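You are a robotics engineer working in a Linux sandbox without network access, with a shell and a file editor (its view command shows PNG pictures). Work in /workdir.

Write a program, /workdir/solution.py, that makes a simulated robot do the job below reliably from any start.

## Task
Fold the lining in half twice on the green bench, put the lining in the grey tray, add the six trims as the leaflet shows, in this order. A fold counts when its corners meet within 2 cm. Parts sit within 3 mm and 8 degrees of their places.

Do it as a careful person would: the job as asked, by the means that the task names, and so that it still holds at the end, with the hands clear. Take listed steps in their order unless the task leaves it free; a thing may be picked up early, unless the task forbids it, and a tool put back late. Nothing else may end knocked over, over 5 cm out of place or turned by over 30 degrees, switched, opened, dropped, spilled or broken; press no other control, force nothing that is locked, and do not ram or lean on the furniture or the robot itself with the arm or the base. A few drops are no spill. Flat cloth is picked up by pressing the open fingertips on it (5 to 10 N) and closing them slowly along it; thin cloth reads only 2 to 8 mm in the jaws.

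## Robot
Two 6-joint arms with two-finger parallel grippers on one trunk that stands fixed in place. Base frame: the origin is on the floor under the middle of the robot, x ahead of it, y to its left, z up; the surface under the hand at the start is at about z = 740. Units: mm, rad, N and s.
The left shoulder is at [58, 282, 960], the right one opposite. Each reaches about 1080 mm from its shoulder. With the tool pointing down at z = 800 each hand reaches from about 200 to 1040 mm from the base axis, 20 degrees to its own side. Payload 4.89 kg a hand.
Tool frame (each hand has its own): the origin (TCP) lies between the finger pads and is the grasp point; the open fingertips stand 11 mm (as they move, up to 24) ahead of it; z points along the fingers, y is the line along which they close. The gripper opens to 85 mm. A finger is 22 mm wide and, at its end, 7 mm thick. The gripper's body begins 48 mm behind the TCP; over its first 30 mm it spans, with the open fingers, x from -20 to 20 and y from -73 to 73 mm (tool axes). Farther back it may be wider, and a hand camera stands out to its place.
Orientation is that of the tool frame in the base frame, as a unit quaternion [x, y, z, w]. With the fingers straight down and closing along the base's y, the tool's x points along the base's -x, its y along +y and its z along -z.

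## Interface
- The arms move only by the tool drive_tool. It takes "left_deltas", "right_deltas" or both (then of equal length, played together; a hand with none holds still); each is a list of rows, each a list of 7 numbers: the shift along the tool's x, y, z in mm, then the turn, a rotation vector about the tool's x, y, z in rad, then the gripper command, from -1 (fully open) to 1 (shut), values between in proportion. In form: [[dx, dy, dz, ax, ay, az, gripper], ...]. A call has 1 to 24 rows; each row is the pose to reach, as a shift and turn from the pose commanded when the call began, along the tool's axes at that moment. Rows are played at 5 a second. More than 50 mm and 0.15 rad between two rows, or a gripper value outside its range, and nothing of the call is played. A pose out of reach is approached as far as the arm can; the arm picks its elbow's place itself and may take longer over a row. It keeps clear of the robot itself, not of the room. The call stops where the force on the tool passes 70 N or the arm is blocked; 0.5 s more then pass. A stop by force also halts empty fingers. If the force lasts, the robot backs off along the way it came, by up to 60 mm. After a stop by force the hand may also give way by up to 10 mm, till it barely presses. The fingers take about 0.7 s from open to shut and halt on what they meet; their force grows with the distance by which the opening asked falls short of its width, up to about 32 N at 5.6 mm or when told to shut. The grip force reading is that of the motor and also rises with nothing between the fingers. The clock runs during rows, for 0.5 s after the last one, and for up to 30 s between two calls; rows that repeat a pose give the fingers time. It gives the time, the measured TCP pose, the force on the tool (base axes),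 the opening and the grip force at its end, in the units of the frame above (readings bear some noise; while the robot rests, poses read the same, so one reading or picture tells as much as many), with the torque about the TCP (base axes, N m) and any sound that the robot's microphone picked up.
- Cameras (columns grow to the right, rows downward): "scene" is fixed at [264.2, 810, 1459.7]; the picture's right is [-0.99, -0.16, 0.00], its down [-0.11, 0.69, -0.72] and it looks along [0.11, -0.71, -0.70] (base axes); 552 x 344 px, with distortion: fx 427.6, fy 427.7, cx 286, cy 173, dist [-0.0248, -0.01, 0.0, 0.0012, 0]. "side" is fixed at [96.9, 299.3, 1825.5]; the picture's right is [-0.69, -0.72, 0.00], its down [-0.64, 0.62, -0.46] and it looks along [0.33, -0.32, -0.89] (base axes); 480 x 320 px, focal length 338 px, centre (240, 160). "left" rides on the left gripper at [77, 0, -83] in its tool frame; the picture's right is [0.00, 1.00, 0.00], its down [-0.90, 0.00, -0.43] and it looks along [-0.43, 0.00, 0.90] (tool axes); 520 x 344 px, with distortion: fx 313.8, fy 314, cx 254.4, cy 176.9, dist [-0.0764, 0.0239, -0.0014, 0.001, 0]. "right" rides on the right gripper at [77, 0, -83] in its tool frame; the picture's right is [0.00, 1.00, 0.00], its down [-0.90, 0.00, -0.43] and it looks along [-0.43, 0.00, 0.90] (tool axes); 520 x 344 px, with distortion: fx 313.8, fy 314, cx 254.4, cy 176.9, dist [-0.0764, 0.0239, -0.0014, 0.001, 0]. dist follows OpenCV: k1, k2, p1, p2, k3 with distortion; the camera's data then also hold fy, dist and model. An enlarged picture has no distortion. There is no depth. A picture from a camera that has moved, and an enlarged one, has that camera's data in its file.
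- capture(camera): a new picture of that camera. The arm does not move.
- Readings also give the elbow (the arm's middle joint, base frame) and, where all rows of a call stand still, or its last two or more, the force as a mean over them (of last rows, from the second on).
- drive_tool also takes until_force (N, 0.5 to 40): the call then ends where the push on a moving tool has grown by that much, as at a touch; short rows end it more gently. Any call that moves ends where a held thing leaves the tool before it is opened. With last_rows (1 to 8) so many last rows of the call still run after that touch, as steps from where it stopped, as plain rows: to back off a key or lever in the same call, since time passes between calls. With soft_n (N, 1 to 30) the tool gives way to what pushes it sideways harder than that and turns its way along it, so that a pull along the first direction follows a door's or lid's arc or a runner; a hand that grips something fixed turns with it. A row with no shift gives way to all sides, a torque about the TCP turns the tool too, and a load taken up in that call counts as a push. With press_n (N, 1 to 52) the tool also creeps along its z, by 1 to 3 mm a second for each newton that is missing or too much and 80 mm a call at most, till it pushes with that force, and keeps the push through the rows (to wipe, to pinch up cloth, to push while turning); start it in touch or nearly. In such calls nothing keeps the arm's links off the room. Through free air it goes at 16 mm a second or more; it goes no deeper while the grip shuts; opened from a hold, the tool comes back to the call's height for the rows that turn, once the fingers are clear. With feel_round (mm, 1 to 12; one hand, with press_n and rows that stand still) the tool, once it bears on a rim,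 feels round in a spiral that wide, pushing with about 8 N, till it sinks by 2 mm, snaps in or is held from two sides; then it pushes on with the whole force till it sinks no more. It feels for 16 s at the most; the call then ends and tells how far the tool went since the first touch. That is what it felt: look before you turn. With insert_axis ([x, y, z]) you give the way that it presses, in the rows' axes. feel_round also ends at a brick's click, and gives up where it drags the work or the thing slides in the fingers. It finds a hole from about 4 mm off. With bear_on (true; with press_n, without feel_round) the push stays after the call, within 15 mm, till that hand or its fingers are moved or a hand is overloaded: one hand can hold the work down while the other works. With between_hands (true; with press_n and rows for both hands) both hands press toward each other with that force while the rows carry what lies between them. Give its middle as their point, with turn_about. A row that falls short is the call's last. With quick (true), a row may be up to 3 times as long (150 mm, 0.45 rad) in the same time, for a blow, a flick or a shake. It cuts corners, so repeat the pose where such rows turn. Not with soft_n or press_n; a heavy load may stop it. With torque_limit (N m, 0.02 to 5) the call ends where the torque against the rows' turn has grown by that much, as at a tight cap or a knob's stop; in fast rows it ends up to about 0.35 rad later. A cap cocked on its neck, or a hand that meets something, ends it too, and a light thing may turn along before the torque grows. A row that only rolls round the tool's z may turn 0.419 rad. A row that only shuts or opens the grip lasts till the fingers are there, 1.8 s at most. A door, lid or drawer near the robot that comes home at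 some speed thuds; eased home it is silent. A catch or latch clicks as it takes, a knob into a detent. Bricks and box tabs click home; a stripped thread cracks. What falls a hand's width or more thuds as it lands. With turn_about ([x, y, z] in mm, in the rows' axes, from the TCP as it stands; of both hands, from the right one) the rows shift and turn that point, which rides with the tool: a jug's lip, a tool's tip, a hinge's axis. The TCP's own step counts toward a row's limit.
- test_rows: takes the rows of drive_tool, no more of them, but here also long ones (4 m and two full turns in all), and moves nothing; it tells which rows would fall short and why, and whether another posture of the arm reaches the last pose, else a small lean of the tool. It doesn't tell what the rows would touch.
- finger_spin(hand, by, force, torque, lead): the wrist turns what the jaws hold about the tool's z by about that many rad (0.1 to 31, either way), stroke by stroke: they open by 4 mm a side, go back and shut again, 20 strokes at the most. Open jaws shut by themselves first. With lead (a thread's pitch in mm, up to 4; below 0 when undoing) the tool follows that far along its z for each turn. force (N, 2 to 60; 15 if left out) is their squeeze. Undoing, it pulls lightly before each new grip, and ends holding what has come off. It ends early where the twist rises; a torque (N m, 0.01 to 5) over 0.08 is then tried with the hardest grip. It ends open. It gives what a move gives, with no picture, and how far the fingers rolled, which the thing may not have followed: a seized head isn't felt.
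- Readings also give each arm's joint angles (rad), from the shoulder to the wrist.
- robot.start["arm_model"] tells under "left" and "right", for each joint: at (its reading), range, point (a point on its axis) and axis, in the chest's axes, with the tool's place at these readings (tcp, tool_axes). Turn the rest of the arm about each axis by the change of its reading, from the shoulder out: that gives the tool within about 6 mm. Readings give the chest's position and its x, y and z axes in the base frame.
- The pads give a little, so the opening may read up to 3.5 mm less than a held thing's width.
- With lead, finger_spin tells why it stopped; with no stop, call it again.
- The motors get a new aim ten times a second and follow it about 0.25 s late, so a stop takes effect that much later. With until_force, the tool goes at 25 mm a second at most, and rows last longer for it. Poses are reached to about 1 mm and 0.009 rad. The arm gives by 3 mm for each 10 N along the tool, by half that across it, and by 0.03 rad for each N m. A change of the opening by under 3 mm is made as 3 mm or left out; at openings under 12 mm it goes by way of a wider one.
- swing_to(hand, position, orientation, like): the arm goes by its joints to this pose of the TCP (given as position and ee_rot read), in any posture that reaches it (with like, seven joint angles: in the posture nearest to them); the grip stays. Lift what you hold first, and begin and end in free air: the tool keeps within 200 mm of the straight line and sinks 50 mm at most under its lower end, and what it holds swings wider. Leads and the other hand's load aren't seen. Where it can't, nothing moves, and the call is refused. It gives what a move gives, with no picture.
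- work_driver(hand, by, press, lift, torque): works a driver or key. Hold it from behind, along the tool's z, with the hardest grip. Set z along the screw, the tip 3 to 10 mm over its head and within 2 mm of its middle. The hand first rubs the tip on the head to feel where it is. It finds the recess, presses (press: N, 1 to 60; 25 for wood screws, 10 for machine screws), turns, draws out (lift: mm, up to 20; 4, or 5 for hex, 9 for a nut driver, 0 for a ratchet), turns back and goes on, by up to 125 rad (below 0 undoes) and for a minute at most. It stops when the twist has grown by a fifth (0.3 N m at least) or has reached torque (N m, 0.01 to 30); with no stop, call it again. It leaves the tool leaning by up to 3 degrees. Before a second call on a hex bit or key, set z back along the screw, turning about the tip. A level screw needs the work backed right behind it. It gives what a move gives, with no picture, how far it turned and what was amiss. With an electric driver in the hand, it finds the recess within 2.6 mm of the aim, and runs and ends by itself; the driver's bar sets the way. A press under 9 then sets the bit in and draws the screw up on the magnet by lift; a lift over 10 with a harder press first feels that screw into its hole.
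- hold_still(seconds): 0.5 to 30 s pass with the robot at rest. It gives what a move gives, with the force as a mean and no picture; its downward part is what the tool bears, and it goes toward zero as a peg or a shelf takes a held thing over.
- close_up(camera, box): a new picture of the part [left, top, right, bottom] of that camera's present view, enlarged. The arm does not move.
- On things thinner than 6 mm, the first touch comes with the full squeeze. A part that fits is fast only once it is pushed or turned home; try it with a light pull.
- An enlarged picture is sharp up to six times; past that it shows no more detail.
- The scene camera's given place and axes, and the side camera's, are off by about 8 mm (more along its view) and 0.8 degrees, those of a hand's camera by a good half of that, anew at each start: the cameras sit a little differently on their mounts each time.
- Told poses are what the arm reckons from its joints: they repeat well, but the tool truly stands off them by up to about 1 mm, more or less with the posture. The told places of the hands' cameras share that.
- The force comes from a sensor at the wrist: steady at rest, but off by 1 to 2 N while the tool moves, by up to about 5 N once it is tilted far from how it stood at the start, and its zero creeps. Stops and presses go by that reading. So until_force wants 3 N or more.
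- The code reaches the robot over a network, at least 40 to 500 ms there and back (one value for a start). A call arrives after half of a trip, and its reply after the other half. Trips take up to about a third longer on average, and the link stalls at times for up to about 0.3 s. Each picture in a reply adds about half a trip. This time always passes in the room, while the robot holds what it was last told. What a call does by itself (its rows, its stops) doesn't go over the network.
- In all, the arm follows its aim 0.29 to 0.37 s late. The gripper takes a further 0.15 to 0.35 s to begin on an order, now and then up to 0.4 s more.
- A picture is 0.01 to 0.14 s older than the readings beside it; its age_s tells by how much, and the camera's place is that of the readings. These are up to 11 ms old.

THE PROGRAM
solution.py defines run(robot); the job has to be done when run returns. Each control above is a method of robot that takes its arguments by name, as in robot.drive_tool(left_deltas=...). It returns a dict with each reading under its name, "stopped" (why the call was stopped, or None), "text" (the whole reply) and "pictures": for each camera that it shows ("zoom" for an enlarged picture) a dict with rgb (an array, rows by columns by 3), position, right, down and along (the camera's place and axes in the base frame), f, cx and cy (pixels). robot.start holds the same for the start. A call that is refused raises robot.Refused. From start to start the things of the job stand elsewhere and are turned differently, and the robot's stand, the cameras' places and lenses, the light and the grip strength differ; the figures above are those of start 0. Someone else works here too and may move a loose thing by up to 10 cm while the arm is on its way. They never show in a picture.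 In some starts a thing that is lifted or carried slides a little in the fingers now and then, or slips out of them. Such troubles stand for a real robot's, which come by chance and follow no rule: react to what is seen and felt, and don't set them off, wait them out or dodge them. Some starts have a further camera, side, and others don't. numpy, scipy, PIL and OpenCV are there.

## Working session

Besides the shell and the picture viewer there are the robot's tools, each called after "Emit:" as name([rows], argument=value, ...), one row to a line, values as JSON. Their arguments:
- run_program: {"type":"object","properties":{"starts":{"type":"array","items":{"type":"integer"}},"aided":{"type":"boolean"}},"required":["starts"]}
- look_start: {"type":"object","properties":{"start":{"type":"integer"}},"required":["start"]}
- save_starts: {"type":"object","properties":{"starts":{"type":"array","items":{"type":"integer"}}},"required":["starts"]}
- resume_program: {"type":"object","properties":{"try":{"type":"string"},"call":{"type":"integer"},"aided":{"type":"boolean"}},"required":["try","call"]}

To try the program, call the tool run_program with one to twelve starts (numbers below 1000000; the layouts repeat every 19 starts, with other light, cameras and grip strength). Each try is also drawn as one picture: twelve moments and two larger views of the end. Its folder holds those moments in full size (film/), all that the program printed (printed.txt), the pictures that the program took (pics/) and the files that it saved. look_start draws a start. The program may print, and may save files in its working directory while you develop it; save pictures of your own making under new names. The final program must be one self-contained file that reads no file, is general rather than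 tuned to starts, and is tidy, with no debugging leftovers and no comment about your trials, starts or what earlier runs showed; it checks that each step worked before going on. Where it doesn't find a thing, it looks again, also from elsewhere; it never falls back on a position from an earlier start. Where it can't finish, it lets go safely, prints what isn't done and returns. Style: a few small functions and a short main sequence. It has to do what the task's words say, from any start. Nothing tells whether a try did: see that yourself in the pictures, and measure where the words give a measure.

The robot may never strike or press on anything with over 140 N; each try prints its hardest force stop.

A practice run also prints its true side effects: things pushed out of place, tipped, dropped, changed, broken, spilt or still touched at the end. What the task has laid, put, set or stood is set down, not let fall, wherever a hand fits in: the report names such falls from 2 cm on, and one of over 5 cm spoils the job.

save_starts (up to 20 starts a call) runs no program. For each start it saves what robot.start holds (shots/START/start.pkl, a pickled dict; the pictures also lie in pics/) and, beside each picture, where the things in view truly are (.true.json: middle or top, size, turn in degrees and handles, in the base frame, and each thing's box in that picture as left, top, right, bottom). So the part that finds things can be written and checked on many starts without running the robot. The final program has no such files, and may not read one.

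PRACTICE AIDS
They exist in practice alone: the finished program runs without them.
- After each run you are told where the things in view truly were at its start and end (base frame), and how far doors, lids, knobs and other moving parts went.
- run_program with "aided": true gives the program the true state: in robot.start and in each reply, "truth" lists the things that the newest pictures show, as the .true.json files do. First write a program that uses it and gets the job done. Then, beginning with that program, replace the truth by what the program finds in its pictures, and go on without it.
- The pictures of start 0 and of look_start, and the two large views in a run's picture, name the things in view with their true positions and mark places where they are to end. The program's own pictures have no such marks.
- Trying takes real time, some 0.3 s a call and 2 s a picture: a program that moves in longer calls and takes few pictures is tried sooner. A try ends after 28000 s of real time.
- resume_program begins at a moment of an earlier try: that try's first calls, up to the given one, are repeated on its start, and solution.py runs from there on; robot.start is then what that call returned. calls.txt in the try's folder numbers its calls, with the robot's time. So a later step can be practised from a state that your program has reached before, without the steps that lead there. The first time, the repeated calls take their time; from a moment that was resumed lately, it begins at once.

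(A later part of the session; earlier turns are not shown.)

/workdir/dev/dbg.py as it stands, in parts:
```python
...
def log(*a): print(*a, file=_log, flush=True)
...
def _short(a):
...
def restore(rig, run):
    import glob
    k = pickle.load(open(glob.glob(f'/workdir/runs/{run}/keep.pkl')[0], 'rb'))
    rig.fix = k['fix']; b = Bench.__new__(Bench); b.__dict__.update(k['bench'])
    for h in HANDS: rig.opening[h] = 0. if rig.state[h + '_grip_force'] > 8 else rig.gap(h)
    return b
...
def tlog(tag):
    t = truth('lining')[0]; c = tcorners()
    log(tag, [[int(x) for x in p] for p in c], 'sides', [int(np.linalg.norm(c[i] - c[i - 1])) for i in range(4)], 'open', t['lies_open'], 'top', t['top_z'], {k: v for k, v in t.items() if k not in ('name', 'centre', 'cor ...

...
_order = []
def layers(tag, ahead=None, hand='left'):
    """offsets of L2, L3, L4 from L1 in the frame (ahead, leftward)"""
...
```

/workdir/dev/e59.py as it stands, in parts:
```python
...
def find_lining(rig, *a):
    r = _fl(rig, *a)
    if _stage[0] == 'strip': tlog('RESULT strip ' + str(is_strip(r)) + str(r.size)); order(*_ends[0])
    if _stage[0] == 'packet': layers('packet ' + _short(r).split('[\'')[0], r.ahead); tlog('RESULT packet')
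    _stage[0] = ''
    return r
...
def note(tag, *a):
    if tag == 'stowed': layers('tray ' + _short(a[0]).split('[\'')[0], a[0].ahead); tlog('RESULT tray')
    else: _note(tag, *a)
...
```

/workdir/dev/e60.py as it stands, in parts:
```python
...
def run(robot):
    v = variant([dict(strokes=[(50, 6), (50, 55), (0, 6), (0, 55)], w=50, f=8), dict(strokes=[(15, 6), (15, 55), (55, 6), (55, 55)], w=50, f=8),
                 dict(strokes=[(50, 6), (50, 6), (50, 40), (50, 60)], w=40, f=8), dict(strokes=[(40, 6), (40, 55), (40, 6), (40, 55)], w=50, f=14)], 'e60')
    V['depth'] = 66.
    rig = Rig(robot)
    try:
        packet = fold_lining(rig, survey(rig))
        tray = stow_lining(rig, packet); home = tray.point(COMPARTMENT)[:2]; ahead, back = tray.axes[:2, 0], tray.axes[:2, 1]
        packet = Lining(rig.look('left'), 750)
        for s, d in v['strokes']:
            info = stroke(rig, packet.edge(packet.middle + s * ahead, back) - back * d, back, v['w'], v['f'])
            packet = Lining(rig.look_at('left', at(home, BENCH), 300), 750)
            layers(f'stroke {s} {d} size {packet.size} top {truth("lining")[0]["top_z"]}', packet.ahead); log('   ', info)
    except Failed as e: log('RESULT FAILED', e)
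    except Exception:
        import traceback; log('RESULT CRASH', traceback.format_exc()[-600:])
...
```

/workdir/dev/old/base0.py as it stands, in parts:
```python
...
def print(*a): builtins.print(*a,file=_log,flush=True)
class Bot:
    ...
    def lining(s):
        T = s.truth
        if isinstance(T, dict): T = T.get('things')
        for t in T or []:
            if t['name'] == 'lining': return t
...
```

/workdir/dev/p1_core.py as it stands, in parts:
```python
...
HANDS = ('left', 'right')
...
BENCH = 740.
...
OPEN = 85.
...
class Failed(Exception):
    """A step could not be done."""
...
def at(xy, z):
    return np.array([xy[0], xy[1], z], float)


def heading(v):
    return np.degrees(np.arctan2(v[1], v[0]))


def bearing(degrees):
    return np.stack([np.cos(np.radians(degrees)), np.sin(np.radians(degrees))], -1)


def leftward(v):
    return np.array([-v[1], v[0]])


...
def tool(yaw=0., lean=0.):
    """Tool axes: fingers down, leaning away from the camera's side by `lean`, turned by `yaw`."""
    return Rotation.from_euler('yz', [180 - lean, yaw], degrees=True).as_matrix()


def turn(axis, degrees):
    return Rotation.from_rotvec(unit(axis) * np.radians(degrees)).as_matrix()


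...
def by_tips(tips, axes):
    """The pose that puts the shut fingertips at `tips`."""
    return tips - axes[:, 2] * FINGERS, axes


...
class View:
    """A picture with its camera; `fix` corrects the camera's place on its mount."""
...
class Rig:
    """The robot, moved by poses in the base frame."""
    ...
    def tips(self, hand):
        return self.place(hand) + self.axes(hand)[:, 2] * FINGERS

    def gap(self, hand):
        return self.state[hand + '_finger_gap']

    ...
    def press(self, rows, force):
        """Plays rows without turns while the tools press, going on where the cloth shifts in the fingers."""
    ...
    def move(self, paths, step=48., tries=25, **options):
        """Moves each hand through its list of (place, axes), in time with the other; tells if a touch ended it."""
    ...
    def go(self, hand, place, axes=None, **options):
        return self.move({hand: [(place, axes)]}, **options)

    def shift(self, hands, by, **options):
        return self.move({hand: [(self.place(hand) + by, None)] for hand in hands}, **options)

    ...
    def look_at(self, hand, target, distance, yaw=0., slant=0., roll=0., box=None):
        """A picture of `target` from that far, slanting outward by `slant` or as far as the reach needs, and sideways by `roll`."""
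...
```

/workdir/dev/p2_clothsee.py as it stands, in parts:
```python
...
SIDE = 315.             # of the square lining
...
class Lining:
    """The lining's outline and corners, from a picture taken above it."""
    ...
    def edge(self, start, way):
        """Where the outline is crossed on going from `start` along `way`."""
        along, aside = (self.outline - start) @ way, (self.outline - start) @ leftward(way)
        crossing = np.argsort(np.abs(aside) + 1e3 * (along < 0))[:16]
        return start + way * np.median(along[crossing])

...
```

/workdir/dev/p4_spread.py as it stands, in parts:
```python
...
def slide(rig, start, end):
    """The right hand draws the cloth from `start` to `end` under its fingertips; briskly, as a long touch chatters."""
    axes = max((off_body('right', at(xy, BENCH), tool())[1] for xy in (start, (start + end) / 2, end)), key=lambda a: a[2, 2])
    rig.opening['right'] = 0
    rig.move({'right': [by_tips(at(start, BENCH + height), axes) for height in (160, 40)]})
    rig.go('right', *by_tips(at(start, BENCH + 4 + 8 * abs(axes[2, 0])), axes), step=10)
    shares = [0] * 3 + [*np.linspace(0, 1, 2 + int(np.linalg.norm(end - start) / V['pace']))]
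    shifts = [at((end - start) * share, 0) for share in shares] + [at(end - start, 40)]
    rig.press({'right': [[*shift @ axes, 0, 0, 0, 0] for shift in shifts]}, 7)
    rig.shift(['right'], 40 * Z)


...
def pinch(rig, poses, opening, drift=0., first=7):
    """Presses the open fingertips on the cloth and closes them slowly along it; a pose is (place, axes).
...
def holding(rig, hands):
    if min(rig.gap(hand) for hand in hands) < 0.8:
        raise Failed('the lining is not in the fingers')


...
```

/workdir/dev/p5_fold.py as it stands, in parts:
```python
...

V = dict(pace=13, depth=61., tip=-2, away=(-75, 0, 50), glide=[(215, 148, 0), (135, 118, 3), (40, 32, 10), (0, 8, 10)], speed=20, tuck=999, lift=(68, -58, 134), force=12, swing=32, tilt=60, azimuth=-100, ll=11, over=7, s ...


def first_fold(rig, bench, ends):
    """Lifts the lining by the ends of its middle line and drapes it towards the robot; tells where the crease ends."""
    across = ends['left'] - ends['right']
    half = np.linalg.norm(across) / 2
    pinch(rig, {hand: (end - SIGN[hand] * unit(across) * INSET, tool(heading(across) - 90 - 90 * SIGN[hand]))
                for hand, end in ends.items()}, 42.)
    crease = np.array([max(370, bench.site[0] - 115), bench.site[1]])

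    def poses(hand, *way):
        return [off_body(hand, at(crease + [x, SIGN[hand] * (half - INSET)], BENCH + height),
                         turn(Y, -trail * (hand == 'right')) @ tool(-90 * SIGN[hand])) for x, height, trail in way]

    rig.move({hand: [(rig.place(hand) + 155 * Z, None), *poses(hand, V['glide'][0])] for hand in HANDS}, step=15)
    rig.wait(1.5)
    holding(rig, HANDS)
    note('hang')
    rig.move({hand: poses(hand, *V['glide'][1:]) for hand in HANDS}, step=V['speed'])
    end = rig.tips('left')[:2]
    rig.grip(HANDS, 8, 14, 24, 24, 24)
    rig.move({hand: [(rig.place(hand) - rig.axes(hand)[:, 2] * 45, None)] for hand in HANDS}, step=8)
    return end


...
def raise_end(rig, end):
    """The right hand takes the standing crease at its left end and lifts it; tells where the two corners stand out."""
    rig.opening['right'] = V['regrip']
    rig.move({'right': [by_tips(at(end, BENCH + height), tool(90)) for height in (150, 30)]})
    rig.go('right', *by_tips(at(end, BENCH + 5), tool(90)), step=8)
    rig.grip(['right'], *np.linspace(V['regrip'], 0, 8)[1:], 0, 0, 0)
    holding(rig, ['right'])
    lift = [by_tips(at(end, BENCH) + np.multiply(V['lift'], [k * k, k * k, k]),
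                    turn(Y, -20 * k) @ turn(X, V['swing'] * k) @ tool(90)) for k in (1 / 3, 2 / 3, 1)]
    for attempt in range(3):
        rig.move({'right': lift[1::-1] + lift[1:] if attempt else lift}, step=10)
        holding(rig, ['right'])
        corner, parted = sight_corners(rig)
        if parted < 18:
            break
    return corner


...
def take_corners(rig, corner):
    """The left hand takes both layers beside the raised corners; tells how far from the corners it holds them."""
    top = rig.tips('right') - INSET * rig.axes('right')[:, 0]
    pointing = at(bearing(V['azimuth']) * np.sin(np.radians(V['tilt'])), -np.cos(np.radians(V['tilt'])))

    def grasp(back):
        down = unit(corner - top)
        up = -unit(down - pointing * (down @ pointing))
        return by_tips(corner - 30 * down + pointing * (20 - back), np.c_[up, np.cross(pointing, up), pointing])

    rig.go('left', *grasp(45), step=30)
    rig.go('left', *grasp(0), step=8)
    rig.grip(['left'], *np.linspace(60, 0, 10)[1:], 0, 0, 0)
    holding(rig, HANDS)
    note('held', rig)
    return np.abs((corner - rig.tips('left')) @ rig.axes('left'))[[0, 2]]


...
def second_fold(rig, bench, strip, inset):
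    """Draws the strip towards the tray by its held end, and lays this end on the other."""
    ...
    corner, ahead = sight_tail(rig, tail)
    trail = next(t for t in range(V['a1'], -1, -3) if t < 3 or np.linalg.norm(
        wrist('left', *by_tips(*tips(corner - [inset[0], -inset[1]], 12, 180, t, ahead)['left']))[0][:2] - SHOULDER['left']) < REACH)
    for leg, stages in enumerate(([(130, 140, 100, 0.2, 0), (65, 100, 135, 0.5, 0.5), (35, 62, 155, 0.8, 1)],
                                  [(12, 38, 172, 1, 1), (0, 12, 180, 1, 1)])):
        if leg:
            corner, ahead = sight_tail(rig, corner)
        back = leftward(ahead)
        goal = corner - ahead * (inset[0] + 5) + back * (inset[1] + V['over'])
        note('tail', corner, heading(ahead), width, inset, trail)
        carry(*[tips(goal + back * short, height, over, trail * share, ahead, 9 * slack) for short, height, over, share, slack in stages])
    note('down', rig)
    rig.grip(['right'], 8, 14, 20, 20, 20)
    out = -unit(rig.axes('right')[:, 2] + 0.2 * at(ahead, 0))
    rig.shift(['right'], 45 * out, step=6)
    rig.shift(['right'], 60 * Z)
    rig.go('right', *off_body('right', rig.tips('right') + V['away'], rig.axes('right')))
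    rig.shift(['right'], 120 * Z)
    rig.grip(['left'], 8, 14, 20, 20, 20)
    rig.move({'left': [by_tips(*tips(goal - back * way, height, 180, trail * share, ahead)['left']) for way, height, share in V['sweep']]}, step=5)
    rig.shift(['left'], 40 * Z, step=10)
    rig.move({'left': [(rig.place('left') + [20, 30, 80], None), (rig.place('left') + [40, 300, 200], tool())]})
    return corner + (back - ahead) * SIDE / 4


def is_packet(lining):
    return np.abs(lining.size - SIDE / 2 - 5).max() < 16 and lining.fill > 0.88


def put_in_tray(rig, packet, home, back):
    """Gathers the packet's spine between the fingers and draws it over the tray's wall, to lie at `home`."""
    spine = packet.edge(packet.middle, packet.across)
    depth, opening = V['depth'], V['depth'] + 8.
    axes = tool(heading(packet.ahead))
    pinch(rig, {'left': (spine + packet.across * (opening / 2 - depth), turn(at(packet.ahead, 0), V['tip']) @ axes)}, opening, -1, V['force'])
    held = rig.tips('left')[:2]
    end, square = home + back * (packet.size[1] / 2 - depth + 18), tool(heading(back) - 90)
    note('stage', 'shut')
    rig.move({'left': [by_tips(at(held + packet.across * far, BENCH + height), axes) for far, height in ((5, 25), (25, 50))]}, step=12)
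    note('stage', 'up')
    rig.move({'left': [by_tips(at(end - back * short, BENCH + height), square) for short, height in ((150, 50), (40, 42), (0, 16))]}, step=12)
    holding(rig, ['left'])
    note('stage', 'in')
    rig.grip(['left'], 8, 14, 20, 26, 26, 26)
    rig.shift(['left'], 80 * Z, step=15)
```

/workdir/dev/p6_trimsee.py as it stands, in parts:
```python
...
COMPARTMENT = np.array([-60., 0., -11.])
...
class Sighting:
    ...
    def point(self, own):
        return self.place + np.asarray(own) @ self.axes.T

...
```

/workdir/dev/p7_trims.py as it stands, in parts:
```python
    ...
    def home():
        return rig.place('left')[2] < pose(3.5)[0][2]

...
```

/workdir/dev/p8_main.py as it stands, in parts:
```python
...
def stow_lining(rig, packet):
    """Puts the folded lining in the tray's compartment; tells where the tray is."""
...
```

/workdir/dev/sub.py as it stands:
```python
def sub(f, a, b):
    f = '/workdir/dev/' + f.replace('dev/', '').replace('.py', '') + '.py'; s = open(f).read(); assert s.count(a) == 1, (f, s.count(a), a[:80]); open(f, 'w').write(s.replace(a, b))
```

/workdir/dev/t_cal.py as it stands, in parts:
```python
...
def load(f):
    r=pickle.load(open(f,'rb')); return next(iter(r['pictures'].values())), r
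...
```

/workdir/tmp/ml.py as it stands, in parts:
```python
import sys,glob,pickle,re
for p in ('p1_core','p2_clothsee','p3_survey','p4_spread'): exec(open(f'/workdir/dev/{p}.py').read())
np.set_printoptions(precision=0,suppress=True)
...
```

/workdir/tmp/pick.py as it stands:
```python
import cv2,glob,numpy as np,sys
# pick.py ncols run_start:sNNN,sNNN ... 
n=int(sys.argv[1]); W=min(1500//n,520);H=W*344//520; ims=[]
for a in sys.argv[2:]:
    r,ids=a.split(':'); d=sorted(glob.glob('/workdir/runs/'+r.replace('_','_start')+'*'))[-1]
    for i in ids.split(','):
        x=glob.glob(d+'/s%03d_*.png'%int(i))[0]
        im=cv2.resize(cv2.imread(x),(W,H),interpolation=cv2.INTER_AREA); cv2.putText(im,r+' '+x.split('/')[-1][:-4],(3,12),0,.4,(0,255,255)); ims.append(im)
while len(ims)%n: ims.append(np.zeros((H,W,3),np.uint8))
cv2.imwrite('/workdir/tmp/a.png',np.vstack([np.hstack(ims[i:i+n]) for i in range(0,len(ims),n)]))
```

```bash
cd /workdir && for r in 079 080 081 082 083 084; do for f in runs/${r}_*/log.txt; do grep -q "LAY in" $f && echo $(echo $f | cut -c6-17) $(grep "^VARIANT" $f | cut -c11-60) $(grep -E "^LAY (shut|up|in|tray)" $f | sed -E 's/LAY (\w+).*(\([-0-9,]+\) \([-0-9,]+\)) = .* L1 \[ *([-0-9]+) +([-0-9]+)\] g ([0-9.]+).*/\2 y\4 g\5 |/') $(grep "RESULT tray" $f | grep -o "top [0-9]*"); done; done | cut -c1-220
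```

```text
082_start551 {'depth': 69.0, 'tip': -2, 'force': 16} (-9,0) (-7,1) y-95 g8.4 | (-8,-1) (3,12) y-94 g6.5 | (-7,3) (9,22) y-116 g6.5 | (-8,3) (7,22) y-86 g85.1 | top 772
082_start552 {'depth': 60.0, 'tip': -2, 'force': 12} (0,-1) (2,1) y-95 g6.8 | (-1,-1) (1,3) y-77 g4.4 | (0,5) (2,11) y-101 g4.8 | (1,4) (9,8) y-70 g85.2 | top 776
082_start553 {'depth': 75.0, 'tip': -2, 'force': 12} (-6,-5) (-4,-6) y-86 g7.2 | (-6,-8) (2,-3) y-80 g4.8 | (-6,1) (7,13) y-107 g4.8 | (-5,1) (8,14) y-85 g85.1 | top 783
082_start554 {'depth': 60.0, 'tip': -2, 'force': 12} (-26,-14) (-2,-8) y-90 g3.2 | (-25,-25) (0,-18) y-77 g3.2 | (-24,-12) (-2,-6) y-105 g3.2 | (-24,-12) (-2,-6) y-69 g85.1 | top 780
082_start555 {'depth': 69.0, 'tip': -2} (-10,-3) (-9,-3) y-91 g6.8 | (-10,-3) (1,7) y-86 g6.5 | (-9,-1) (4,13) y-110 g6.0 | (-10,0) (3,14) y-81 g85.3 | top 778
082_start556 {'depth': 60.0, 'tip': -2, 'force': 12} (0,-4) (3,-1) y-96 g7.5 | (0,-4) (3,-2) y-87 g6.3 | (2,4) (5,6) y-109 g6.0 | (2,4) (5,6) y-73 g85.2 | top 772
082_start557 {'depth': 69.0, 'tip': -2, 'force': 16} (-2,-3) (-1,-7) y-80 g11.2 | (-1,-2) (0,-7) y-75 g11.2 | (-1,0) (0,-3) y-94 g11.2 | (-1,-1) (0,-4) y-69 g85.2 | top 780
082_start558 {'depth': 69.0, 'tip': -2, 'force': 16} (-4,0) (-4,1) y-90 g7.8 | (-4,0) (2,11) y-84 g4.8 | (-4,3) (6,21) y-110 g4.8 | (-4,4) (6,22) y-81 g85.1 | top 780
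082_start559 {'depth': 69.0, 'tip': -2} (-7,-3) (-6,-3) y-90 g4.1 | (-7,-3) (-1,4) y-82 g4.1 | (-7,-1) (3,12) y-105 g4.1 | (-7,-2) (3,11) y-76 g85.1 | top 773
082_start560 {'depth': 75.0, 'tip': -2, 'force': 12} (-7,-7) (-6,-5) y-76 g10.9 | (-8,-7) (-7,-6) y-68 g4.4 | (-6,2) (-5,3) y-93 g4.4 | (-6,2) (-5,3) y-74 g84.8 | top 769
082_start561 {'depth': 69.0, 'tip': -2} (-6,-7) (1,0) y-92 g6.7 | (-4,-6) (10,10) y-86 g6.1 | (-2,-3) (15,18) y-111 g6.1 | (-3,-3) (13,19) y-80 g85.1 | top 774
082_start562 {'depth': 75.0, 'tip': -2, 'force': 12} (-2,-4) (5,-3) y-83 g7.7 | (-1,-4) (5,-4) y-71 g3.8 | (2,2) (7,1) y-93 g3.8 | (1,2) (6,2) y-70 g85.0 | top 786
083_start564 (-11,-5) (-4,-8) y-89 g6.7 | (-11,-5) (-4,-8) y-80 g4.5 | (-10,2) (-4,0) y-108 g4.5 | (-10,2) (-4,0) y-71 g85.1 | top 768
083_start565 (-3,-5) (1,-3) y-96 g6.8 | (-2,-5) (2,-4) y-81 g5.9 | (1,2) (6,4) y-103 g5.9 | (1,2) (5,3) y-72 g85.1 | top 775
083_start566 (-6,1) (0,1) y-99 g5.5 | (-7,0) (2,15) y-94 g4.9 | (-7,7) (2,24) y-115 g4.9 | (-7,7) (2,23) y-76 g85.3 | top 771
083_start567 (-9,-10) (-10,-6) y-91 g4.5 | (-10,-9) (-7,0) y-79 g3.9 | (-4,3) (-1,15) y-113 g3.9 | (-4,3) (-1,15) y-74 g85.2 | top 775
083_start568 (-8,-6) (-2,0) y-96 g4.1 | (-7,-6) (0,4) y-75 g4.1 | (-4,-1) (4,11) y-103 g4.1 | (-5,0) (4,11) y-68 g85.2 | top 765
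083_start569 (3,1) (9,3) y-97 g4.4 | (3,3) (10,9) y-90 g4.1 | (3,3) (14,16) y-109 g4.1 | (3,2) (14,15) y-74 g85.2 | top 771
083_start570 (-4,-7) (2,-3) y-93 g6.7 | (-7,-4) (0,5) y-86 g5.3 | (-9,0) (-1,13) y-110 g5.3 | (-10,0) (0,10) y-71 g85.1 | top 773
083_start571 (-4,-4) (2,-1) y-89 g4.8 | (-4,-4) (8,8) y-81 g3.5 | (-4,0) (14,18) y-104 g3.5 | (-3,-1) (15,18) y-68 g85.1 | top 767
083_start572 (-8,-10) (0,-5) y-92 g7.2 | (-7,-8) (3,5) y-83 g5.1 | (-8,0) (3,17) y-110 g5.1 | (-8,0) (3,16) y-74 g85.1 | top 770
083_start573 (0,-3) (4,-2) y-98 g8.4 | (0,-1) (8,13) y-90 g7.2 | (3,3) (9,22) y-111 g7.2 | (3,3) (12,22) y-74 g85.2 | top 774
083_start574 (-5,0) (-2,-4) y-91 g8.3 | (-5,1) (-2,-2) y-83 g5.7 | (-4,6) (-1,6) y-108 g5.7 | (-4,5) (-1,5) y-73 g85.3 | top 770
084_start575 {'strokes': [(50, 6), (50, 6), (50, 40), (50, 60)] (-3,-5) (0,0) y-88 g6.0 | (-3,-4) (1,14) y-86 g4.7 | (-4,-1) (0,18) y-105 g4.7 | (-4,-2) (1,16) y-75 g85.3 | top 770
084_start576 {'strokes': [(50, 6), (50, 55), (0, 6), (0, 55)], (0,-3) (3,-1) y-90 g6.0 | (0,-2) (6,6) y-83 g4.0 | (-3,-1) (9,15) y-108 g4.0 | (-3,-1) (9,14) y-73 g85.2 | top 776
084_start577 {'strokes': [(50, 6), (50, 6), (50, 40), (50, 60) (-8,-3) (-5,-3) y-90 g6.7 | (-8,-3) (-1,8) y-85 g3.9 | (-7,-1) (-1,15) y-108 g3.9 | (-8,-1) (0,15) y-77 g85.1 | top 772
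084_start578 {'strokes': [(15, 6), (15, 55), (55, 6), (55, 55)] (-18,-16) (-9,-8) y-89 g7.0 | (-16,-15) (-4,3) y-76 g3.7 | (-10,1) (2,21) y-110 g3.7 | (-10,1) (2,21) y-76 g85.1 | top 784
084_start579 {'strokes': [(40, 6), (40, 55), (40, 6), (40, 55)] (-5,-2) (0,-1) y-90 g7.1 | (-6,-3) (4,13) y-87 g6.4 | (-4,3) (7,21) y-112 g6.4 | (-4,3) (7,20) y-81 g85.3 | top 773
084_start581 {'strokes': [(50, 6), (50, 55), (0, 6), (0, 55)], (-4,-4) (1,1) y-91 g4.8 | (-13,-1) (-5,8) y-93 g4.3 | (-19,-2) (-8,13) y-111 g4.3 | (-19,-4) (-9,11) y-76 g85.2 | top 773
084_start582 {'strokes': [(15, 6), (15, 55), (55, 6), (55, 55)] (-13,-7) (-7,9) y-90 g4.1 | (-15,-5) (-11,11) y-76 g4.1 | (-18,1) (-14,17) y-104 g4.1 | (-18,1) (-13,17) y-75 g85.2 | top 787
084_start583 {'strokes': [(15, 6), (15, 55), (55, 6), (55, 55)] (-9,-6) (-2,-6) y-89 g7.5 | (-9,-6) (2,8) y-85 g6.0 | (-9,1) (4,19) y-112 g6.0 | (-9,1) (4,19) y-80 g85.2 | top 771
084_start584 {'strokes': [(50, 6), (50, 55), (0, 6), (0, 55)], (-9,0) (-3,1) y-90 g6.8 | (-9,1) (1,14) y-88 g4.0 | (-7,1) (2,19) y-108 g4.0 | (-7,2) (3,20) y-82 g84.9 | top 772
084_start585 {'strokes': [(50, 6), (50, 6), (50, 40), (50, 60)] (-8,-1) (-6,1) y-91 g3.9 | (-8,0) (-3,10) y-88 g3.5 | (-8,0) (0,17) y-109 g3.5 | (-9,-1) (-1,16) y-79 g85.0 | top 773
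084_start586 {'strokes': [(40, 6), (40, 55), (40, 6), (40, 55) (-13,-9) (-6,-2) y-91 g3.2 | (-10,-8) (-2,6) y-79 g3.2 | (-9,0) (1,17) y-109 g3.2 | (-9,-1) (2,16) y-76 g85.1 | top 770
```

```bash
cd /workdir; grep -l "LAY in" runs/*/log.txt | cut -c6-8 | sort | uniq -c; grep -h "^VARIANT" runs/07[0-9]_*/log.txt runs/08[01]_*/log.txt runs/06*/log.txt 2>/dev/null | cut -d' ' -f3- | sort | uniq -c | sort -rn | head -40; ls runs | cut -c1-3 | uniq -c | tail -32 | tr '\n' ' '
```

```text
     12 082
     11 083
     11 084
     12 {}
     12 
      4 {'sweep': ((25, 20, 1), (45, 25, 0.5))}
      4 {'sweep': ((22, 9, 0),)}
      4 {'sweep': ((20, 14, 0), (50, 14, 0))}
      3 {'veer': 40, 'azimuth': -75, 'over': 6}
      3 {'veer': 40, 'azimuth': -100, 'over': 6}
      3 {'veer': 0, 'azimuth': -75, 'over': 6}
      3 {'veer': 0, 'azimuth': -100, 'over': 6}
      3 {'depth': 52.0, 'tip': -3}
      3 {'depth': 45.0, 'tip': -3}
      3 {'depth': 45.0, 'tip': -3, 'force': 14}
      3 {'depth': 39.0, 'tip': -3}
      2 {'depth': 35.0, 'tip': -3, 'force': 7, 'off': 0, 'way': [(150, 50), (130, 49), (115, 48), (100, 47), (88, 46), (76, 45), (55, 44), (30, 40), (0, 16)], 'high': 50, 'step': 12}
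      2 {'depth': 25.0, 'tip': -4, 'force': 7}
      1 {'sF': 7, 'sop': 20, 'over': 4, 'sweep': ((20, 13), (55, 10))}
      1 {'sF': 7, 'sop': 20, 'over': 4, 'sweep': ((20, 10), (55, 7))}
      1 {'sF': 7, 'sop': 0, 'over': 4, 'sweep': ((20, 13), (55, 10))}
      1 {'sF': 7, 'sop': 0, 'over': 4, 'sweep': ((20, 10), (55, 7))}
      1 {'sF': 4, 'sop': 20, 'over': 4, 'sweep': ((20, 13), (55, 10))}
      1 {'sF': 4, 'sop': 20, 'over': 4, 'sweep': ((20, 10), (55, 7))}
      1 {'sF': 4, 'sop': 0, 'over': 4, 'sweep': ((20, 13), (55, 10))}
      1 {'sF': 4, 'sop': 0, 'over': 4, 'sweep': ((20, 10), (55, 7))}
      1 {'sF': 2.5, 'sop': 20, 'over': 4, 'sweep': ((20, 13), (55, 10))}
      1 {'sF': 2.5, 'sop': 20, 'over': 4, 'sweep': ((20, 10), (55, 7))}
      1 {'sF': 2.5, 'sop': 0, 'over': 4, 'sweep': ((20, 13), (55, 10))}
      1 {'sF': 2.5, 'sop': 0, 'over': 4, 'sweep': ((20, 10), (55, 7))}
      1 {'r': 380}
      1 {'r': 340}
      1 {'r': 300}
      1 {'r': 260}
      1 {'depth': 69.0, 'tip': -2}
      1 {'depth': 69.0, 'tip': -2, 'force': 16}
      1 {'depth': 47.0, 'force': 16}
      1 {'depth': 45.0, 'tip': -3, 'force': 7}
      1 {'depth': 35.0, 'tip': -3, 'force': 7}
      1 {'depth': 35.0, 'tip': -3, 'force': 14}
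      1 {'depth': 32.0, 'tip': -3, 'force': 7, 'off': 35, 'way': [(150, 50), (95, 46), (40, 42), (0, 16)], 'high': 50, 'step': 12}
      1 {'depth': 32.0, 'tip': -3, 'force': 7, 'off': 0, 'way': [(150, 40), (0, 36), (0, 16)], 'high': 40, 'step': 40}
      1 {'depth': 32.0, 'tip': -3, 'force': 7, 'off': 0, 'way': [(150, 170), (115, 160), (100, 125), (60, 75), (25, 40), (0, 16)], 'high': 170, 'step': 15}
     11 053      12 054      12 055       1 056      12 057      12 058      12 059      12 060      12 061       4 062       4 063      12 064      12 065       1 066       1 067       1 068       1 069       1 070       1 071       1 072       1 073       1 074       1 075      12 076      12 077       1 078       1 079       1 080       1 081      12 082      12 083      12 084 
```

```bash
cd /workdir && for f in runs/07[7-9]_*/log.txt runs/08[01]_*/log.txt; do echo $(echo $f | cut -c6-17) $(grep -E "^VARIANT|^REL|^LAY" $f | cut -c1-150 | sed -E 's/ l\[.*\] g([0-9.]+)\/[0-9.]+/ g\1/; s/size.*rot [-0-9]+//; s/L area [0-9.]+ c\[[^]]*\]//; s/ F \[.*//' | tr '\n' '|' | cut -c1-520); done
```

```text
077_start532 VARIANT 11 {'depth': 45.0, 'tip': -3, 'force': 14}|LAY packet (4,-8) (-4,-4) (1,-3) = 8 z [1 1 3 3] L1 [ -62 -565] g 19.9|LAY tray (5,-3) (-1,-2) (22,37) = 45 z [7 7 9 7] L1 [ 49 -79] g 85.1|
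077_start533 VARIANT 5 {'depth': 52.0, 'tip': -3}|LAY packet (8,-1) (4,-1) (5,4) = 8 z [1 2 3 3] L1 [ 44 -599] g 20.5|
077_start535 VARIANT 10 {'depth': 39.0, 'tip': -3}|LAY packet (6,-4) (1,-1) (6,2) = 7 z [1 1 3 3] L1 [ -17 -622] g 20.4|LAY tray (4,-3) (-2,-4) (6,16) = 21 z [7 8 8 8] L1 [ 57 -77] g 85.3|
077_start536 VARIANT 9 {'depth': 52.0, 'tip': -3}|LAY packet (-2,-5) (-10,-4) (-7,-5) = 10 z [1 1 2 3] L1 [ -69 -562] g 19.6|
077_start538 VARIANT 4 {'depth': 45.0, 'tip': -3}|
077_start539 VARIANT 7 {'depth': 45.0, 'tip': -3, 'force': 14}|LAY packet (2,-6) (-4,0) (-1,-3) = 8 z [1 2 3 4] L1 [ -55 -615] g 19.5|LAY tray (2,0) (-3,2) (9,20) = 21 z [7 8 9 8] L1 [ 55 -72] g 85.3|
077_start540 VARIANT 8 {'depth': 45.0, 'tip': -3}|LAY packet (1,0) (-7,7) (0,2) = 10 z [1 2 3 3] L1 [-107 -553] g 20.4|LAY tray (0,2) (-11,-3) (17,34) = 46 z [7 8 9 7] L1 [ 43 -87] g 85.2|
077_start541 VARIANT 6 {'depth': 39.0, 'tip': -3}|LAY packet (-1,-2) (-8,-1) (-3,-2) = 7 z [1 1 2 3] L1 [ -85 -526] g 20.0|LAY tray (-2,1) (-7,2) (6,20) = 21 z [7 8 9 8] L1 [ 58 -78] g 85.3|
077_start544 VARIANT 3 {'depth': 45.0, 'tip': -3, 'force': 14}|LAY packet (2,6) (-9,-6) (-1,9) = 19 z [ 1 3 2 13] L1 [-129 -560] g 19.9|LAY tray (-2,11) (-2,10) (4,24) = 24 z [ 7 8 8 10] L1 [ 46 -82] g 85.3|
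077_start546 VARIANT 2 {'depth': 39.0, 'tip': -3}|LAY packet (-1,-1) (-11,1) (-4,0) = 11 z [1 1 2 3] L1 [ -57 -568] g 19.9|LAY tray (-1,0) (-11,1) (2,17) = 20 z [7 8 9 9] L1 [ 62 -79] g 84.7|
077_start549 VARIANT 0 {'depth': 45.0, 'tip': -3}|LAY packet (2,-4) (0,2) (3,2) = 6 z [1 2 3 4] L1 [ -48 -572] g 20.0|LAY tray (4,0) (-16,6) (0,16) = 20 z [7 7 9 9] L1 [ 46 -79] g 85.2|
077_start550 VARIANT 1 {'depth': 52.0, 'tip': -3}|
078_start541 LAY packet (-1,-2) (-8,-1) (-3,-2) = 7 z [1 1 2 3] L1 [ -84 -526] g 20.0|LAY above (-1,-2) (-8,-1) (-3,-2) = 7 z [1 1 2 3] L1 [ 79 -141] g 49.1|LAY to36 tips [387.1 -40.6 739.5] tq [0.01, -0.02, -0.01] (-2,-1) (-7,0) (-2,-1) = 7 z [1 1 2 3] L1 [ 79 -134] g 36.5|LAY to24 tips [389.1 -47.2 740.6] tq [-0.13, -0.05, 0.01] (-2,0) (-7,0) (-2,-1) = 7 z [1 1 2 3] L1 [ 79 -127] g 24.0|LAY to12 tips [390.8 -52.2 741.6] tq [-0.12, 0.0, 0.0] (-1,-2) (-6,0) (-1,-2) = 6 z [1 1 2 3] L1 [ 78 -122] g 13.2|LAY to0 tips [392.6 -5
079_start541 VARIANT 0 {'depth': 69.0, 'tip': -2}|LAY above (-1,-2) (-8,-1) (-3,-2) = 7 z [1 1 2 3] L1 [ 79 -126] g 77.2|LAY to24 tips [396.2 -76. 740.6] tq [-0.1, -0.06, 0.0] (-1,-2) (-8,-1) (-3,-2) = 7 z [1 1 2 3] L1 [ 78 -97] g 24.0|LAY to0 tips [399. -87.3 741.7] tq [-0.01, 0.04, 0.01] (-1,-1) (-7,0) (-1,5) = 8 z [1 1 2 3] L1 [ 77 -95] g 3.5|LAY up (-2,-1) (-7,1) (0,12) = 14 z [1 1 2 4] L1 [ 81 -87] g 3.5|
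080_start541 VARIANT 1 {'depth': 47.0, 'force': 16}|LAY above (-1,-2) (-8,-1) (-3,-2) = 7 z [1 1 2 3] L1 [ 78 -136] g 55.1|LAY to24 tips [391.9 -54.7 740.2] tq [0.12, 0.07, -0.02] (-1,-2) (-8,-1) (-3,-2) = 7 z [1 1 2 3] L1 [ 77 -116] g 24.3|LAY to0 tips [394.6 -65.7 741.6] tq [-0.1, 0.09, -0.01] (-1,-2) (-7,-1) (-2,-4) = 6 z [1 1 2 3] L1 [ 78 -109] g 8.1|LAY up (-2,-1) (-12,4) (-7,7) = 13 z [1 1 2 3] L1 [ 76 -108] g 2.4|
081_start541 VARIANT 2 {'depth': 69.0, 'tip': -2, 'force': 16}|LAY above (-1,-2) (-8,-1) (-3,-2) = 7 z [1 1 2 3] L1 [ 79 -125] g 77.2|LAY to24 tips [396.6 -77.3 739.9] tq [0.09, 0.09, 0.02] (-1,-2) (-6,0) (-1,-2) = 6 z [1 1 2 3] L1 [ 77 -93] g 25.1|LAY to0 tips [400. -88.4 741.4] tq [-0.02, 0.05, 0.0] (-2,-1) (-8,-1) (-2,-1) = 7 z [1 1 2 3] L1 [ 80 -86] g 4.1|LAY up (-1,-2) (-7,2) (-1,11) = 12 z [1 1 2 4] L1 [ 83 -86] g 3.5|
```

```bash
cd /workdir && cat dev/e58.py dev/sub.py; cp -r dev dev_bak_1800; cat > tmp/ed.py <<'E'
from sub import sub
import re
sub('p5_fold', """V = dict(pace=13, depth=61., tip=-2, away=(-75, 0, 50), glide=[(215, 148, 0), (135, 118, 3), (40, 32, 10), (0, 8, 10)], speed=20, tuck=999, lift=(68, -58, 134), force=12, swing=32, tilt=60, azimuth=-100, ll=11, over=7, slack=9, a1=30, h3=12, regrip=44, sweep=((25, 20, 1), (45, 25, 0.5)))
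""", """V = dict(depth=61., s=40, d=6, f=14, slant=0, strokes=3)
""")
sub('p4_spread', "V['pace']", "13")
sub('p5_fold', "*poses(hand, V['glide'][0])]", "*poses(hand, (215, 148, 0))]")
sub('p5_fold', "poses(hand, *V['glide'][1:]) for hand in HANDS}, step=V['speed'])", "poses(hand, (135, 118, 3), (40, 32, 10), (0, 8, 10)) for hand in HANDS}, step=20)")
sub('p5_fold', "rig.opening['right'] = V['regrip']", "rig.opening['right'] = 44")
sub('p5_fold', """np.linspace(V['regrip'], 0, 8)[1:], 0, 0, 0)
    holding(rig, ['right'])
""", """np.linspace(44, 0, 8)[1:], 0, 0, 0)
    if rig.gap('right') < 0.8:
        rig.shift(['right'], 25 * Z)
        pinch(rig, {'right': (end - [4, 0], tool(90))}, 38., -1)
""")
sub('p5_fold', "np.multiply(V['lift'], [k * k, k * k, k]),\n                    turn(Y, -20 * k) @ turn(X, V['swing'] * k) @ tool(90))", "[68 * k * k, -58 * k * k, 134 * k],\n                    turn(Y, -20 * k) @ turn(X, 32 * k) @ tool(90))")
sub('p5_fold', "at(bearing(V['azimuth']) * np.sin(np.radians(V['tilt'])), -np.cos(np.radians(V['tilt'])))", "tool(-100, 60)[:, 2]")
sub('p5_fold', "V['ll']", "11")
sub('p5_fold', "V['a1']", "30")
sub('p5_fold', "corner - ahead * (inset[0] + 5) + back * (inset[1] + V['over'])", "corner - ahead * inset[0] + back * (inset[1] + 8)")
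sub('p5_fold', "rig.tips('right') + V['away']", "rig.tips('right') + [-75, 0, 50]")
sub('p5_fold', "in V['sweep']]}", "in ((25, 20, 1), (45, 25, 0.5))]}")
sub('p5_fold', "depth, opening = V['depth'], V['depth'] + 8.", "depth, opening = V['depth'], min(V['depth'] + 8., OPEN)")
sub('p5_fold', "turn(at(packet.ahead, 0), V['tip']) @ axes)}, opening, -1, V['force'])", "turn(at(packet.ahead, 0), -2) @ axes)}, opening, -1, 12)")
open('/workdir/dev/p5_fold.py','a').write('''

def stroke(rig, packet, back):
    """One fingertip holds the packet's spine down while the other one draws the top layer flat."""
    spine = packet.edge(packet.middle - V['s'] * leftward(back), back)
    centre, axes = spine - back * (V['d'] + 28.5), tool(heading(back) - 90)
    rig.opening['left'] = 50
    rig.move({'left': [by_tips(at(centre + back * V['slant'], BENCH + height), axes) for height in (55, 30)]})
    rig.go('left', *by_tips(at(centre, BENCH + 10), axes), step=8)
    openings = [50] * 7 + [*np.linspace(50, OPEN, 10)[1:], OPEN, OPEN]
    rig.press({'left': [[0, (50 - now) / 2, 0, 0, 0, 0, now] for now in openings]}, V['f'])
    rig.shift(['left'], 50 * Z, step=15)
''')
sub('p8_main', """    home = tray.point(COMPARTMENT)[:2]
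    put_in_tray(rig, packet, home, tray.axes[:2, 1])
    packet = Lining(rig.look_at('left', at(home, BENCH), 300), 750)
    note('stowed', packet)
    return tray
""", """    home, back = tray.point(COMPARTMENT), tray.axes[:2, 1]
    put_in_tray(rig, packet, home[:2] + 15 * back, back)
    for strokes in range(4):
        packet = Lining(rig.look_at('left', home, 300), home[2] + 4)
        note('stowed', packet, strokes)
        room = [98, 118] - np.abs((packet.outline - home[:2]) @ tray.axes[:2, :2]).max(0) if packet.area else [-1]
        if min(room) < 0 or not is_packet(packet, 0.8):
            raise Failed('the lining does not lie folded in the tray')
        if strokes == V['strokes'] or strokes and (packet.fill > 0.965 or (packet.middle - home[:2]) @ back < -15):
            return tray
        stroke(rig, packet, back)
""")
sub('p5_fold', """def is_packet(lining):
    return np.abs(lining.size - SIDE / 2 - 5).max() < 16 and lining.fill > 0.88""", """def is_packet(lining, fill=0.88):
    return np.abs(lining.size - SIDE / 2 - 3).max() < 18 and lining.fill > fill""")
sub('e59', """    if tag == 'stowed': layers('tray ' + _short(a[0]).split('[\\'')[0], a[0].ahead); tlog('RESULT tray')""", """    if tag == 'stowed': layers(f'tray{a[1] or ""} ' + _short(a[0]).split('[\\'')[0], a[0].ahead); tlog(f'RESULT tray{a[1] or ""}')""")
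E
PYTHONPATH=dev python3 tmp/ed.py; python3 - <<'E'
import numpy as np
exec(open('/workdir/dev/p1_core.py').read())
print(tool(-100,60)[:,2], at(bearing(-100)*np.sin(np.radians(60)),-0.5))
E
```

```text
def gather(rig, packet, T):
    spine = packet.edge(packet.middle + T['off'] * packet.ahead, packet.across)
    depth, opening = T['depth'], T['depth'] + T['more']
    axes = tool(heading(packet.ahead)); tipped = turn(at(packet.ahead, 0), T['tip']) @ axes
    xy = spine + packet.across * (opening / 2 - depth)
    rig.opening['left'] = opening
    rig.move({'left': [by_tips(at(xy, BENCH + h), tipped) for h in (200, 30)]})
    rig.go('left', *by_tips(at(xy, BENCH + 3), tipped), step=8); layers('above')
    now = opening
    for k, to in enumerate(T['stages']):
        openings = [now] * (6 if k == 0 else 1) + [*np.linspace(now, to, int((now - to) / 4) + 2)[1:]] + [to] * 3
        rig.press({'left': [[0, -T['drift'] * (now - o) / 2, 0, 0, 0, 0, o] for o in openings]}, T['force']); now = to
        layers(f'to{to} tips {rig.tips("left")} tq {rig.state["left_ft_torque"]}')
    rig.grip(['left'], 0, 0)
    return axes
def run(robot):
    T = dict(depth=39., more=8, tip=-3, force=7, off=0, drift=1, stages=(24, 0), way=[], high=50, step=12)
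    T.update(variant([dict(depth=69., tip=-2), dict(depth=47., force=16), dict(depth=69., tip=-2, force=16)], 'e58'))
    rig = Rig(robot); k = pickle.load(open('/workdir/runs/078_start541/s001_r.pkl', 'rb')); PACKET = Lining(View(k['r']['pictures']['right'], k['fix'])); bench = restore(rig, '077_start541'); _order[:] = ORDER
    packet = PACKET
    home = np.array([360., 220.]); back = Y[:2]
    axes = gather(rig, packet, T)
    held = rig.tips('left')[:2]
    end, square = home + back * (packet.size[1] / 2 - T['depth'] + 18) + [T['off'], 0], tool(heading(back) - 90)
    rig.move({'left': [by_tips(at(held + packet.across * far, BENCH + height), axes) for far, height in ((5, 25), (25, T['high']))]}, step=12); layers('up')
    for k, (short, height) in enumerate(T['way']):
        rig.move({'left': [by_tips(at(end - back * short, BENCH + height), square)]}, step=T['step']); layers(f'way{k}', None)
    if T['way']:
        rig.grip(['left'], 8, 14, 20, 26, 26, 26)
        rig.shift(['left'], 80 * Z, step=15); layers('off')
ORDER = [1, 0, 3, 2]
def sub(f, a, b):
    f = '/workdir/dev/' + f.replace('dev/', '').replace('.py', '') + '.py'; s = open(f).read(); assert s.count(a) == 1, (f, s.count(a), a[:80]); open(f, 'w').write(s.replace(a, b))
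[-0.15038373 -0.85286853 -0.5       ] [-0.15038373 -0.85286853 -0.5       ]
```

```bash
cd /workdir && sed -i 's/if min(room) < 0 or not/if min(room) < -5 or not/' dev/p8_main.py && cat > dev/e61.py <<'E'
def run(robot):
    rig = Rig(robot); bench = restore(rig, '084_start580'); _order[:] = [3, 2, 1, 0]
    k = pickle.load(open('/workdir/runs/084_start580/s026_r.pkl', 'rb')); strip = Lining(View(k['r']['pictures']['right'], k['fix']))
    end = np.array([369.8, -88.5]); V.update(depth=78., slant=14)
    try:
        packet = find_lining(rig, second_fold(rig, bench, strip, take_corners(rig, raise_end(rig, end))))
        stow_lining(rig, packet)
    except Exception:
        import traceback; log('RESULT CRASH', traceback.format_exc()[-600:])
E
dev/mk e59 e61
```

```text
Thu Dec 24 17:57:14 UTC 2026
checked 1617 lines DUPLICATES {'find_lining', 'add_trim', 'first_fold', 'survey', 'note', 'run', 'second_fold'}
```

Emit:
resume_program(try="084_start580", call=136, aided=true)

```text
start 580: the program ran to its end; ended at 424 s after 82 calls; force stops 0; side effects: none; picture: runs/085_start580/film.png
truly, at the start (base frame, mm): lining middle [487.0, -411.0, 754.0], its own corners [[447.0, -431.0, 741.0], [411.0, -368.0, 745.0], [550.0, -257.0, 741.0], [549.0, -514.0, 741.0]], 37% lying open; green bench top [670.0, 75.0, 740.0], turned 90.0 degrees; grey tray top [410.0, 120.0, 746.0], turned -90.0 degrees; small webbing roll middle [603.0, 414.0, 760.0], turned 78.0 degrees; small thread cone middle [338.0, 397.0, 788.0], turned 24.0 degrees; zip tape roll middle [472.0, 302.0, 764.0], turned -90.0 degrees; wound bobbin middle [466.0, 378.0, 755.0], turned 28.0 degrees; wound bobbin middle [405.0, 376.0, 755.0], turned 53.0 degrees; strap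 buckle middle [303.0, 286.0, 755.0], turned 1.0 degrees; tray leaflet middle [740.0, -60.0, 873.0], turned -90.0 degrees; trims board middle [457.0, 337.0, 747.0], turned -90.0 degrees; grey tray middle [470.0, 120.0, 774.0], turned -90.0 degrees; roll of pouch cloth middle [904.0, -450.0, 782.0], turned -180.0 degrees
truly, at the end (base frame, mm): lining middle [415.0, 90.0, 751.0], its own corners [[476.0, 11.0, 750.0], [474.0, 11.0, 749.0], [475.0, 0.0, 747.0], [472.0, 2.0, 746.0]], 25% lying open; green bench top [670.0, 75.0, 740.0], turned 90.0 degrees; grey tray top [410.0, 120.0, 746.0], turned -90.0 degrees; small webbing roll middle [603.0, 414.0, 760.0], turned 78.0 degrees; small thread cone middle [338.0, 397.0, 788.0], turned 24.0 degrees; zip tape roll middle [472.0, 302.0, 764.0], turned -90.0 degrees; wound bobbin middle [466.0, 378.0, 755.0], turned 28.0 degrees; wound bobbin middle [405.0, 376.0, 755.0], turned 53.0 degrees; strap buckle middle [303.0, 286.0, 755.0], turned 1.0 degrees; grey tray middle [470.0, 120.0, 774.0], turned -90.0 degrees; trims board middle [457.0, 337.0, 747.0], turned -90.0 degrees; tray leaflet middle [740.0, -60.0, 873.0], turned -90.0 degrees
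```

```bash
cd /workdir; grep -E "^LAY|NOTE|RESULT|FAIL" runs/085_start580/log.txt | cut -c1-220; ls runs/085_start580 | grep png | tr '\n' ' '; python3 tmp/pick.py 3 085_580:$(ls runs/085_start580 | grep "^s.*png" | tail -6 | cut -c2-4 | tr '\n' ',' | sed 's/,$//')
```

```text
  NOTE pressed l[ 448.1  380.3 1080.8] F[ 0.  -0.3 -0.2] g23.7/0.1 r[385.4 -87.6 765.7] F[ 0.2 -0.3  3.2] g1.6/36.4
  NOTE corner [511.4 -78.5 774.1] 1 0 [ 435.9 -135.4  877.9] TRUE [[512, -75, 776], [513, -77, 775], [507, -387, 741], [503, -380, 741]]
  NOTE held [array([-30.4,   3.3, -24.4]), array([-32. ,  -2. , -22.6])] l[495.7 -86.4 798.6] F[-0.7 -1.6  2.1] g2.1/26.4 r[ 431.3 -159.4  890.7] F[ 2.9 -2.8 -0.7] g1.6/35.3
  NOTE tail [ 513.4 -222.1] -4.166269775171439 105.09973231652708 [30. 21.] 27 TRUE [[520, -49, 945], [518, -55, 941], [515, -223, 741], [512, -217, 741]]
  NOTE tail [ 513.1 -222.1] -4.246989681517923 105.09973231652708 [30. 21.] 27 TRUE [[523, -168, 822], [521, -171, 817], [515, -224, 741], [512, -217, 741]]
  NOTE down [array([-29.2,  -6. , -22.8]), array([-29.3, -25.4,  -7.5])] l[ 488.5 -202.3  772.4] F[-0.9  2.   1.8] g2.1/27.2 r[ 385.2 -183.2  778.2] F[ 1.5 -0.9  0.5] g1.6/36.2
LAY packet L area 0.26 c[ 444.7 -142.2] size[166.  156.3] fill 0.970 rot -5  (4,-7) (6,-1) (7,-1) = 7 z [1 2 2 3] L1 [ 108 -591] g 20.0 F [-0.4 -0.2  0. ]
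RESULT packet [[518, -221, 743], [517, -220, 742], [514, -226, 742], [511, -219, 741]] sides [7, 1, 6, 7] open 0.25 top 769.0 {}
  NOTE pressed l[ 444.6 -141.   765.7] F[ 0.2  2.3 11.2] g3.7/35.8 r[ 450.4 -420.4 1079.7] F[0.3 0.  0. ] g85.1/0.0
LAY shut (4,-7) (6,-2) (8,-2) = 8 z [1 2 2 3] L1 [ 68 -75] g 3.7 F [ 0.2  2.3 11.2]
LAY up (3,-6) (5,10) (6,11) = 16 z [1 2 3 4] L1 [ 77 -65] g 3.7 F [-0.3  0.  -0.7]
LAY in (3,-3) (0,13) (2,13) = 16 z [7 8 9 9] L1 [ 83 -86] g 3.7 F [-0.1 -0.1 -0.1]
LAY tray L area 0.23 c[411.5 125.9] size[168.5 152.8] fill 0.856 rot 4  (2,-3) (1,13) (2,13) = 16 z [ 7  8  9 10] L1 [ 55 -57] g 85.1 F [-0.9  1.2  0.6]
RESULT tray [[494, 77, 750], [493, 77, 749], [495, 61, 748], [493, 64, 747]] sides [13, 1, 16, 3] open 0.23 top 789.0 {}
LAY tray1 L area 0.25 c[410.7 107.7] size[166.4 156. ] fill 0.921 rot -1  (3,-3) (2,11) (3,11) = 14 z [ 7  8  9 10] L1 [ 52 -84] g 85.1 F [-1.   1.   0.7]
RESULT tray1 [[487, 43, 750], [486, 43, 749], [487, 29, 748], [484, 32, 747]] sides [11, 1, 14, 4] open 0.24 top 778.0 {}
LAY tray2 L area 0.25 c[411.   88.8] size[163.7 154.6] fill 0.951 rot -10  (3,-1) (0,9) (2,10) = 11 z [ 6  7  9 10] L1 [  58 -106] g 85.1 F [-0.6  1.   0.6]
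RESULT tray2 [[476, 11, 750], [474, 11, 749], [475, 0, 747], [472, 2, 746]] sides [10, 2, 11, 3] open 0.25 top 775.0 {}
film.png s001_l.png s002_l.png s003_l.png s004_l.png s005_l.png s006_l.png s007_r.png s008_l.png s009_l.png s010_l.png s011_l.png s012_l.png s013_l.png s014_l.png s015_l.png s016_l.png s017_l.png s018_l.png 
```

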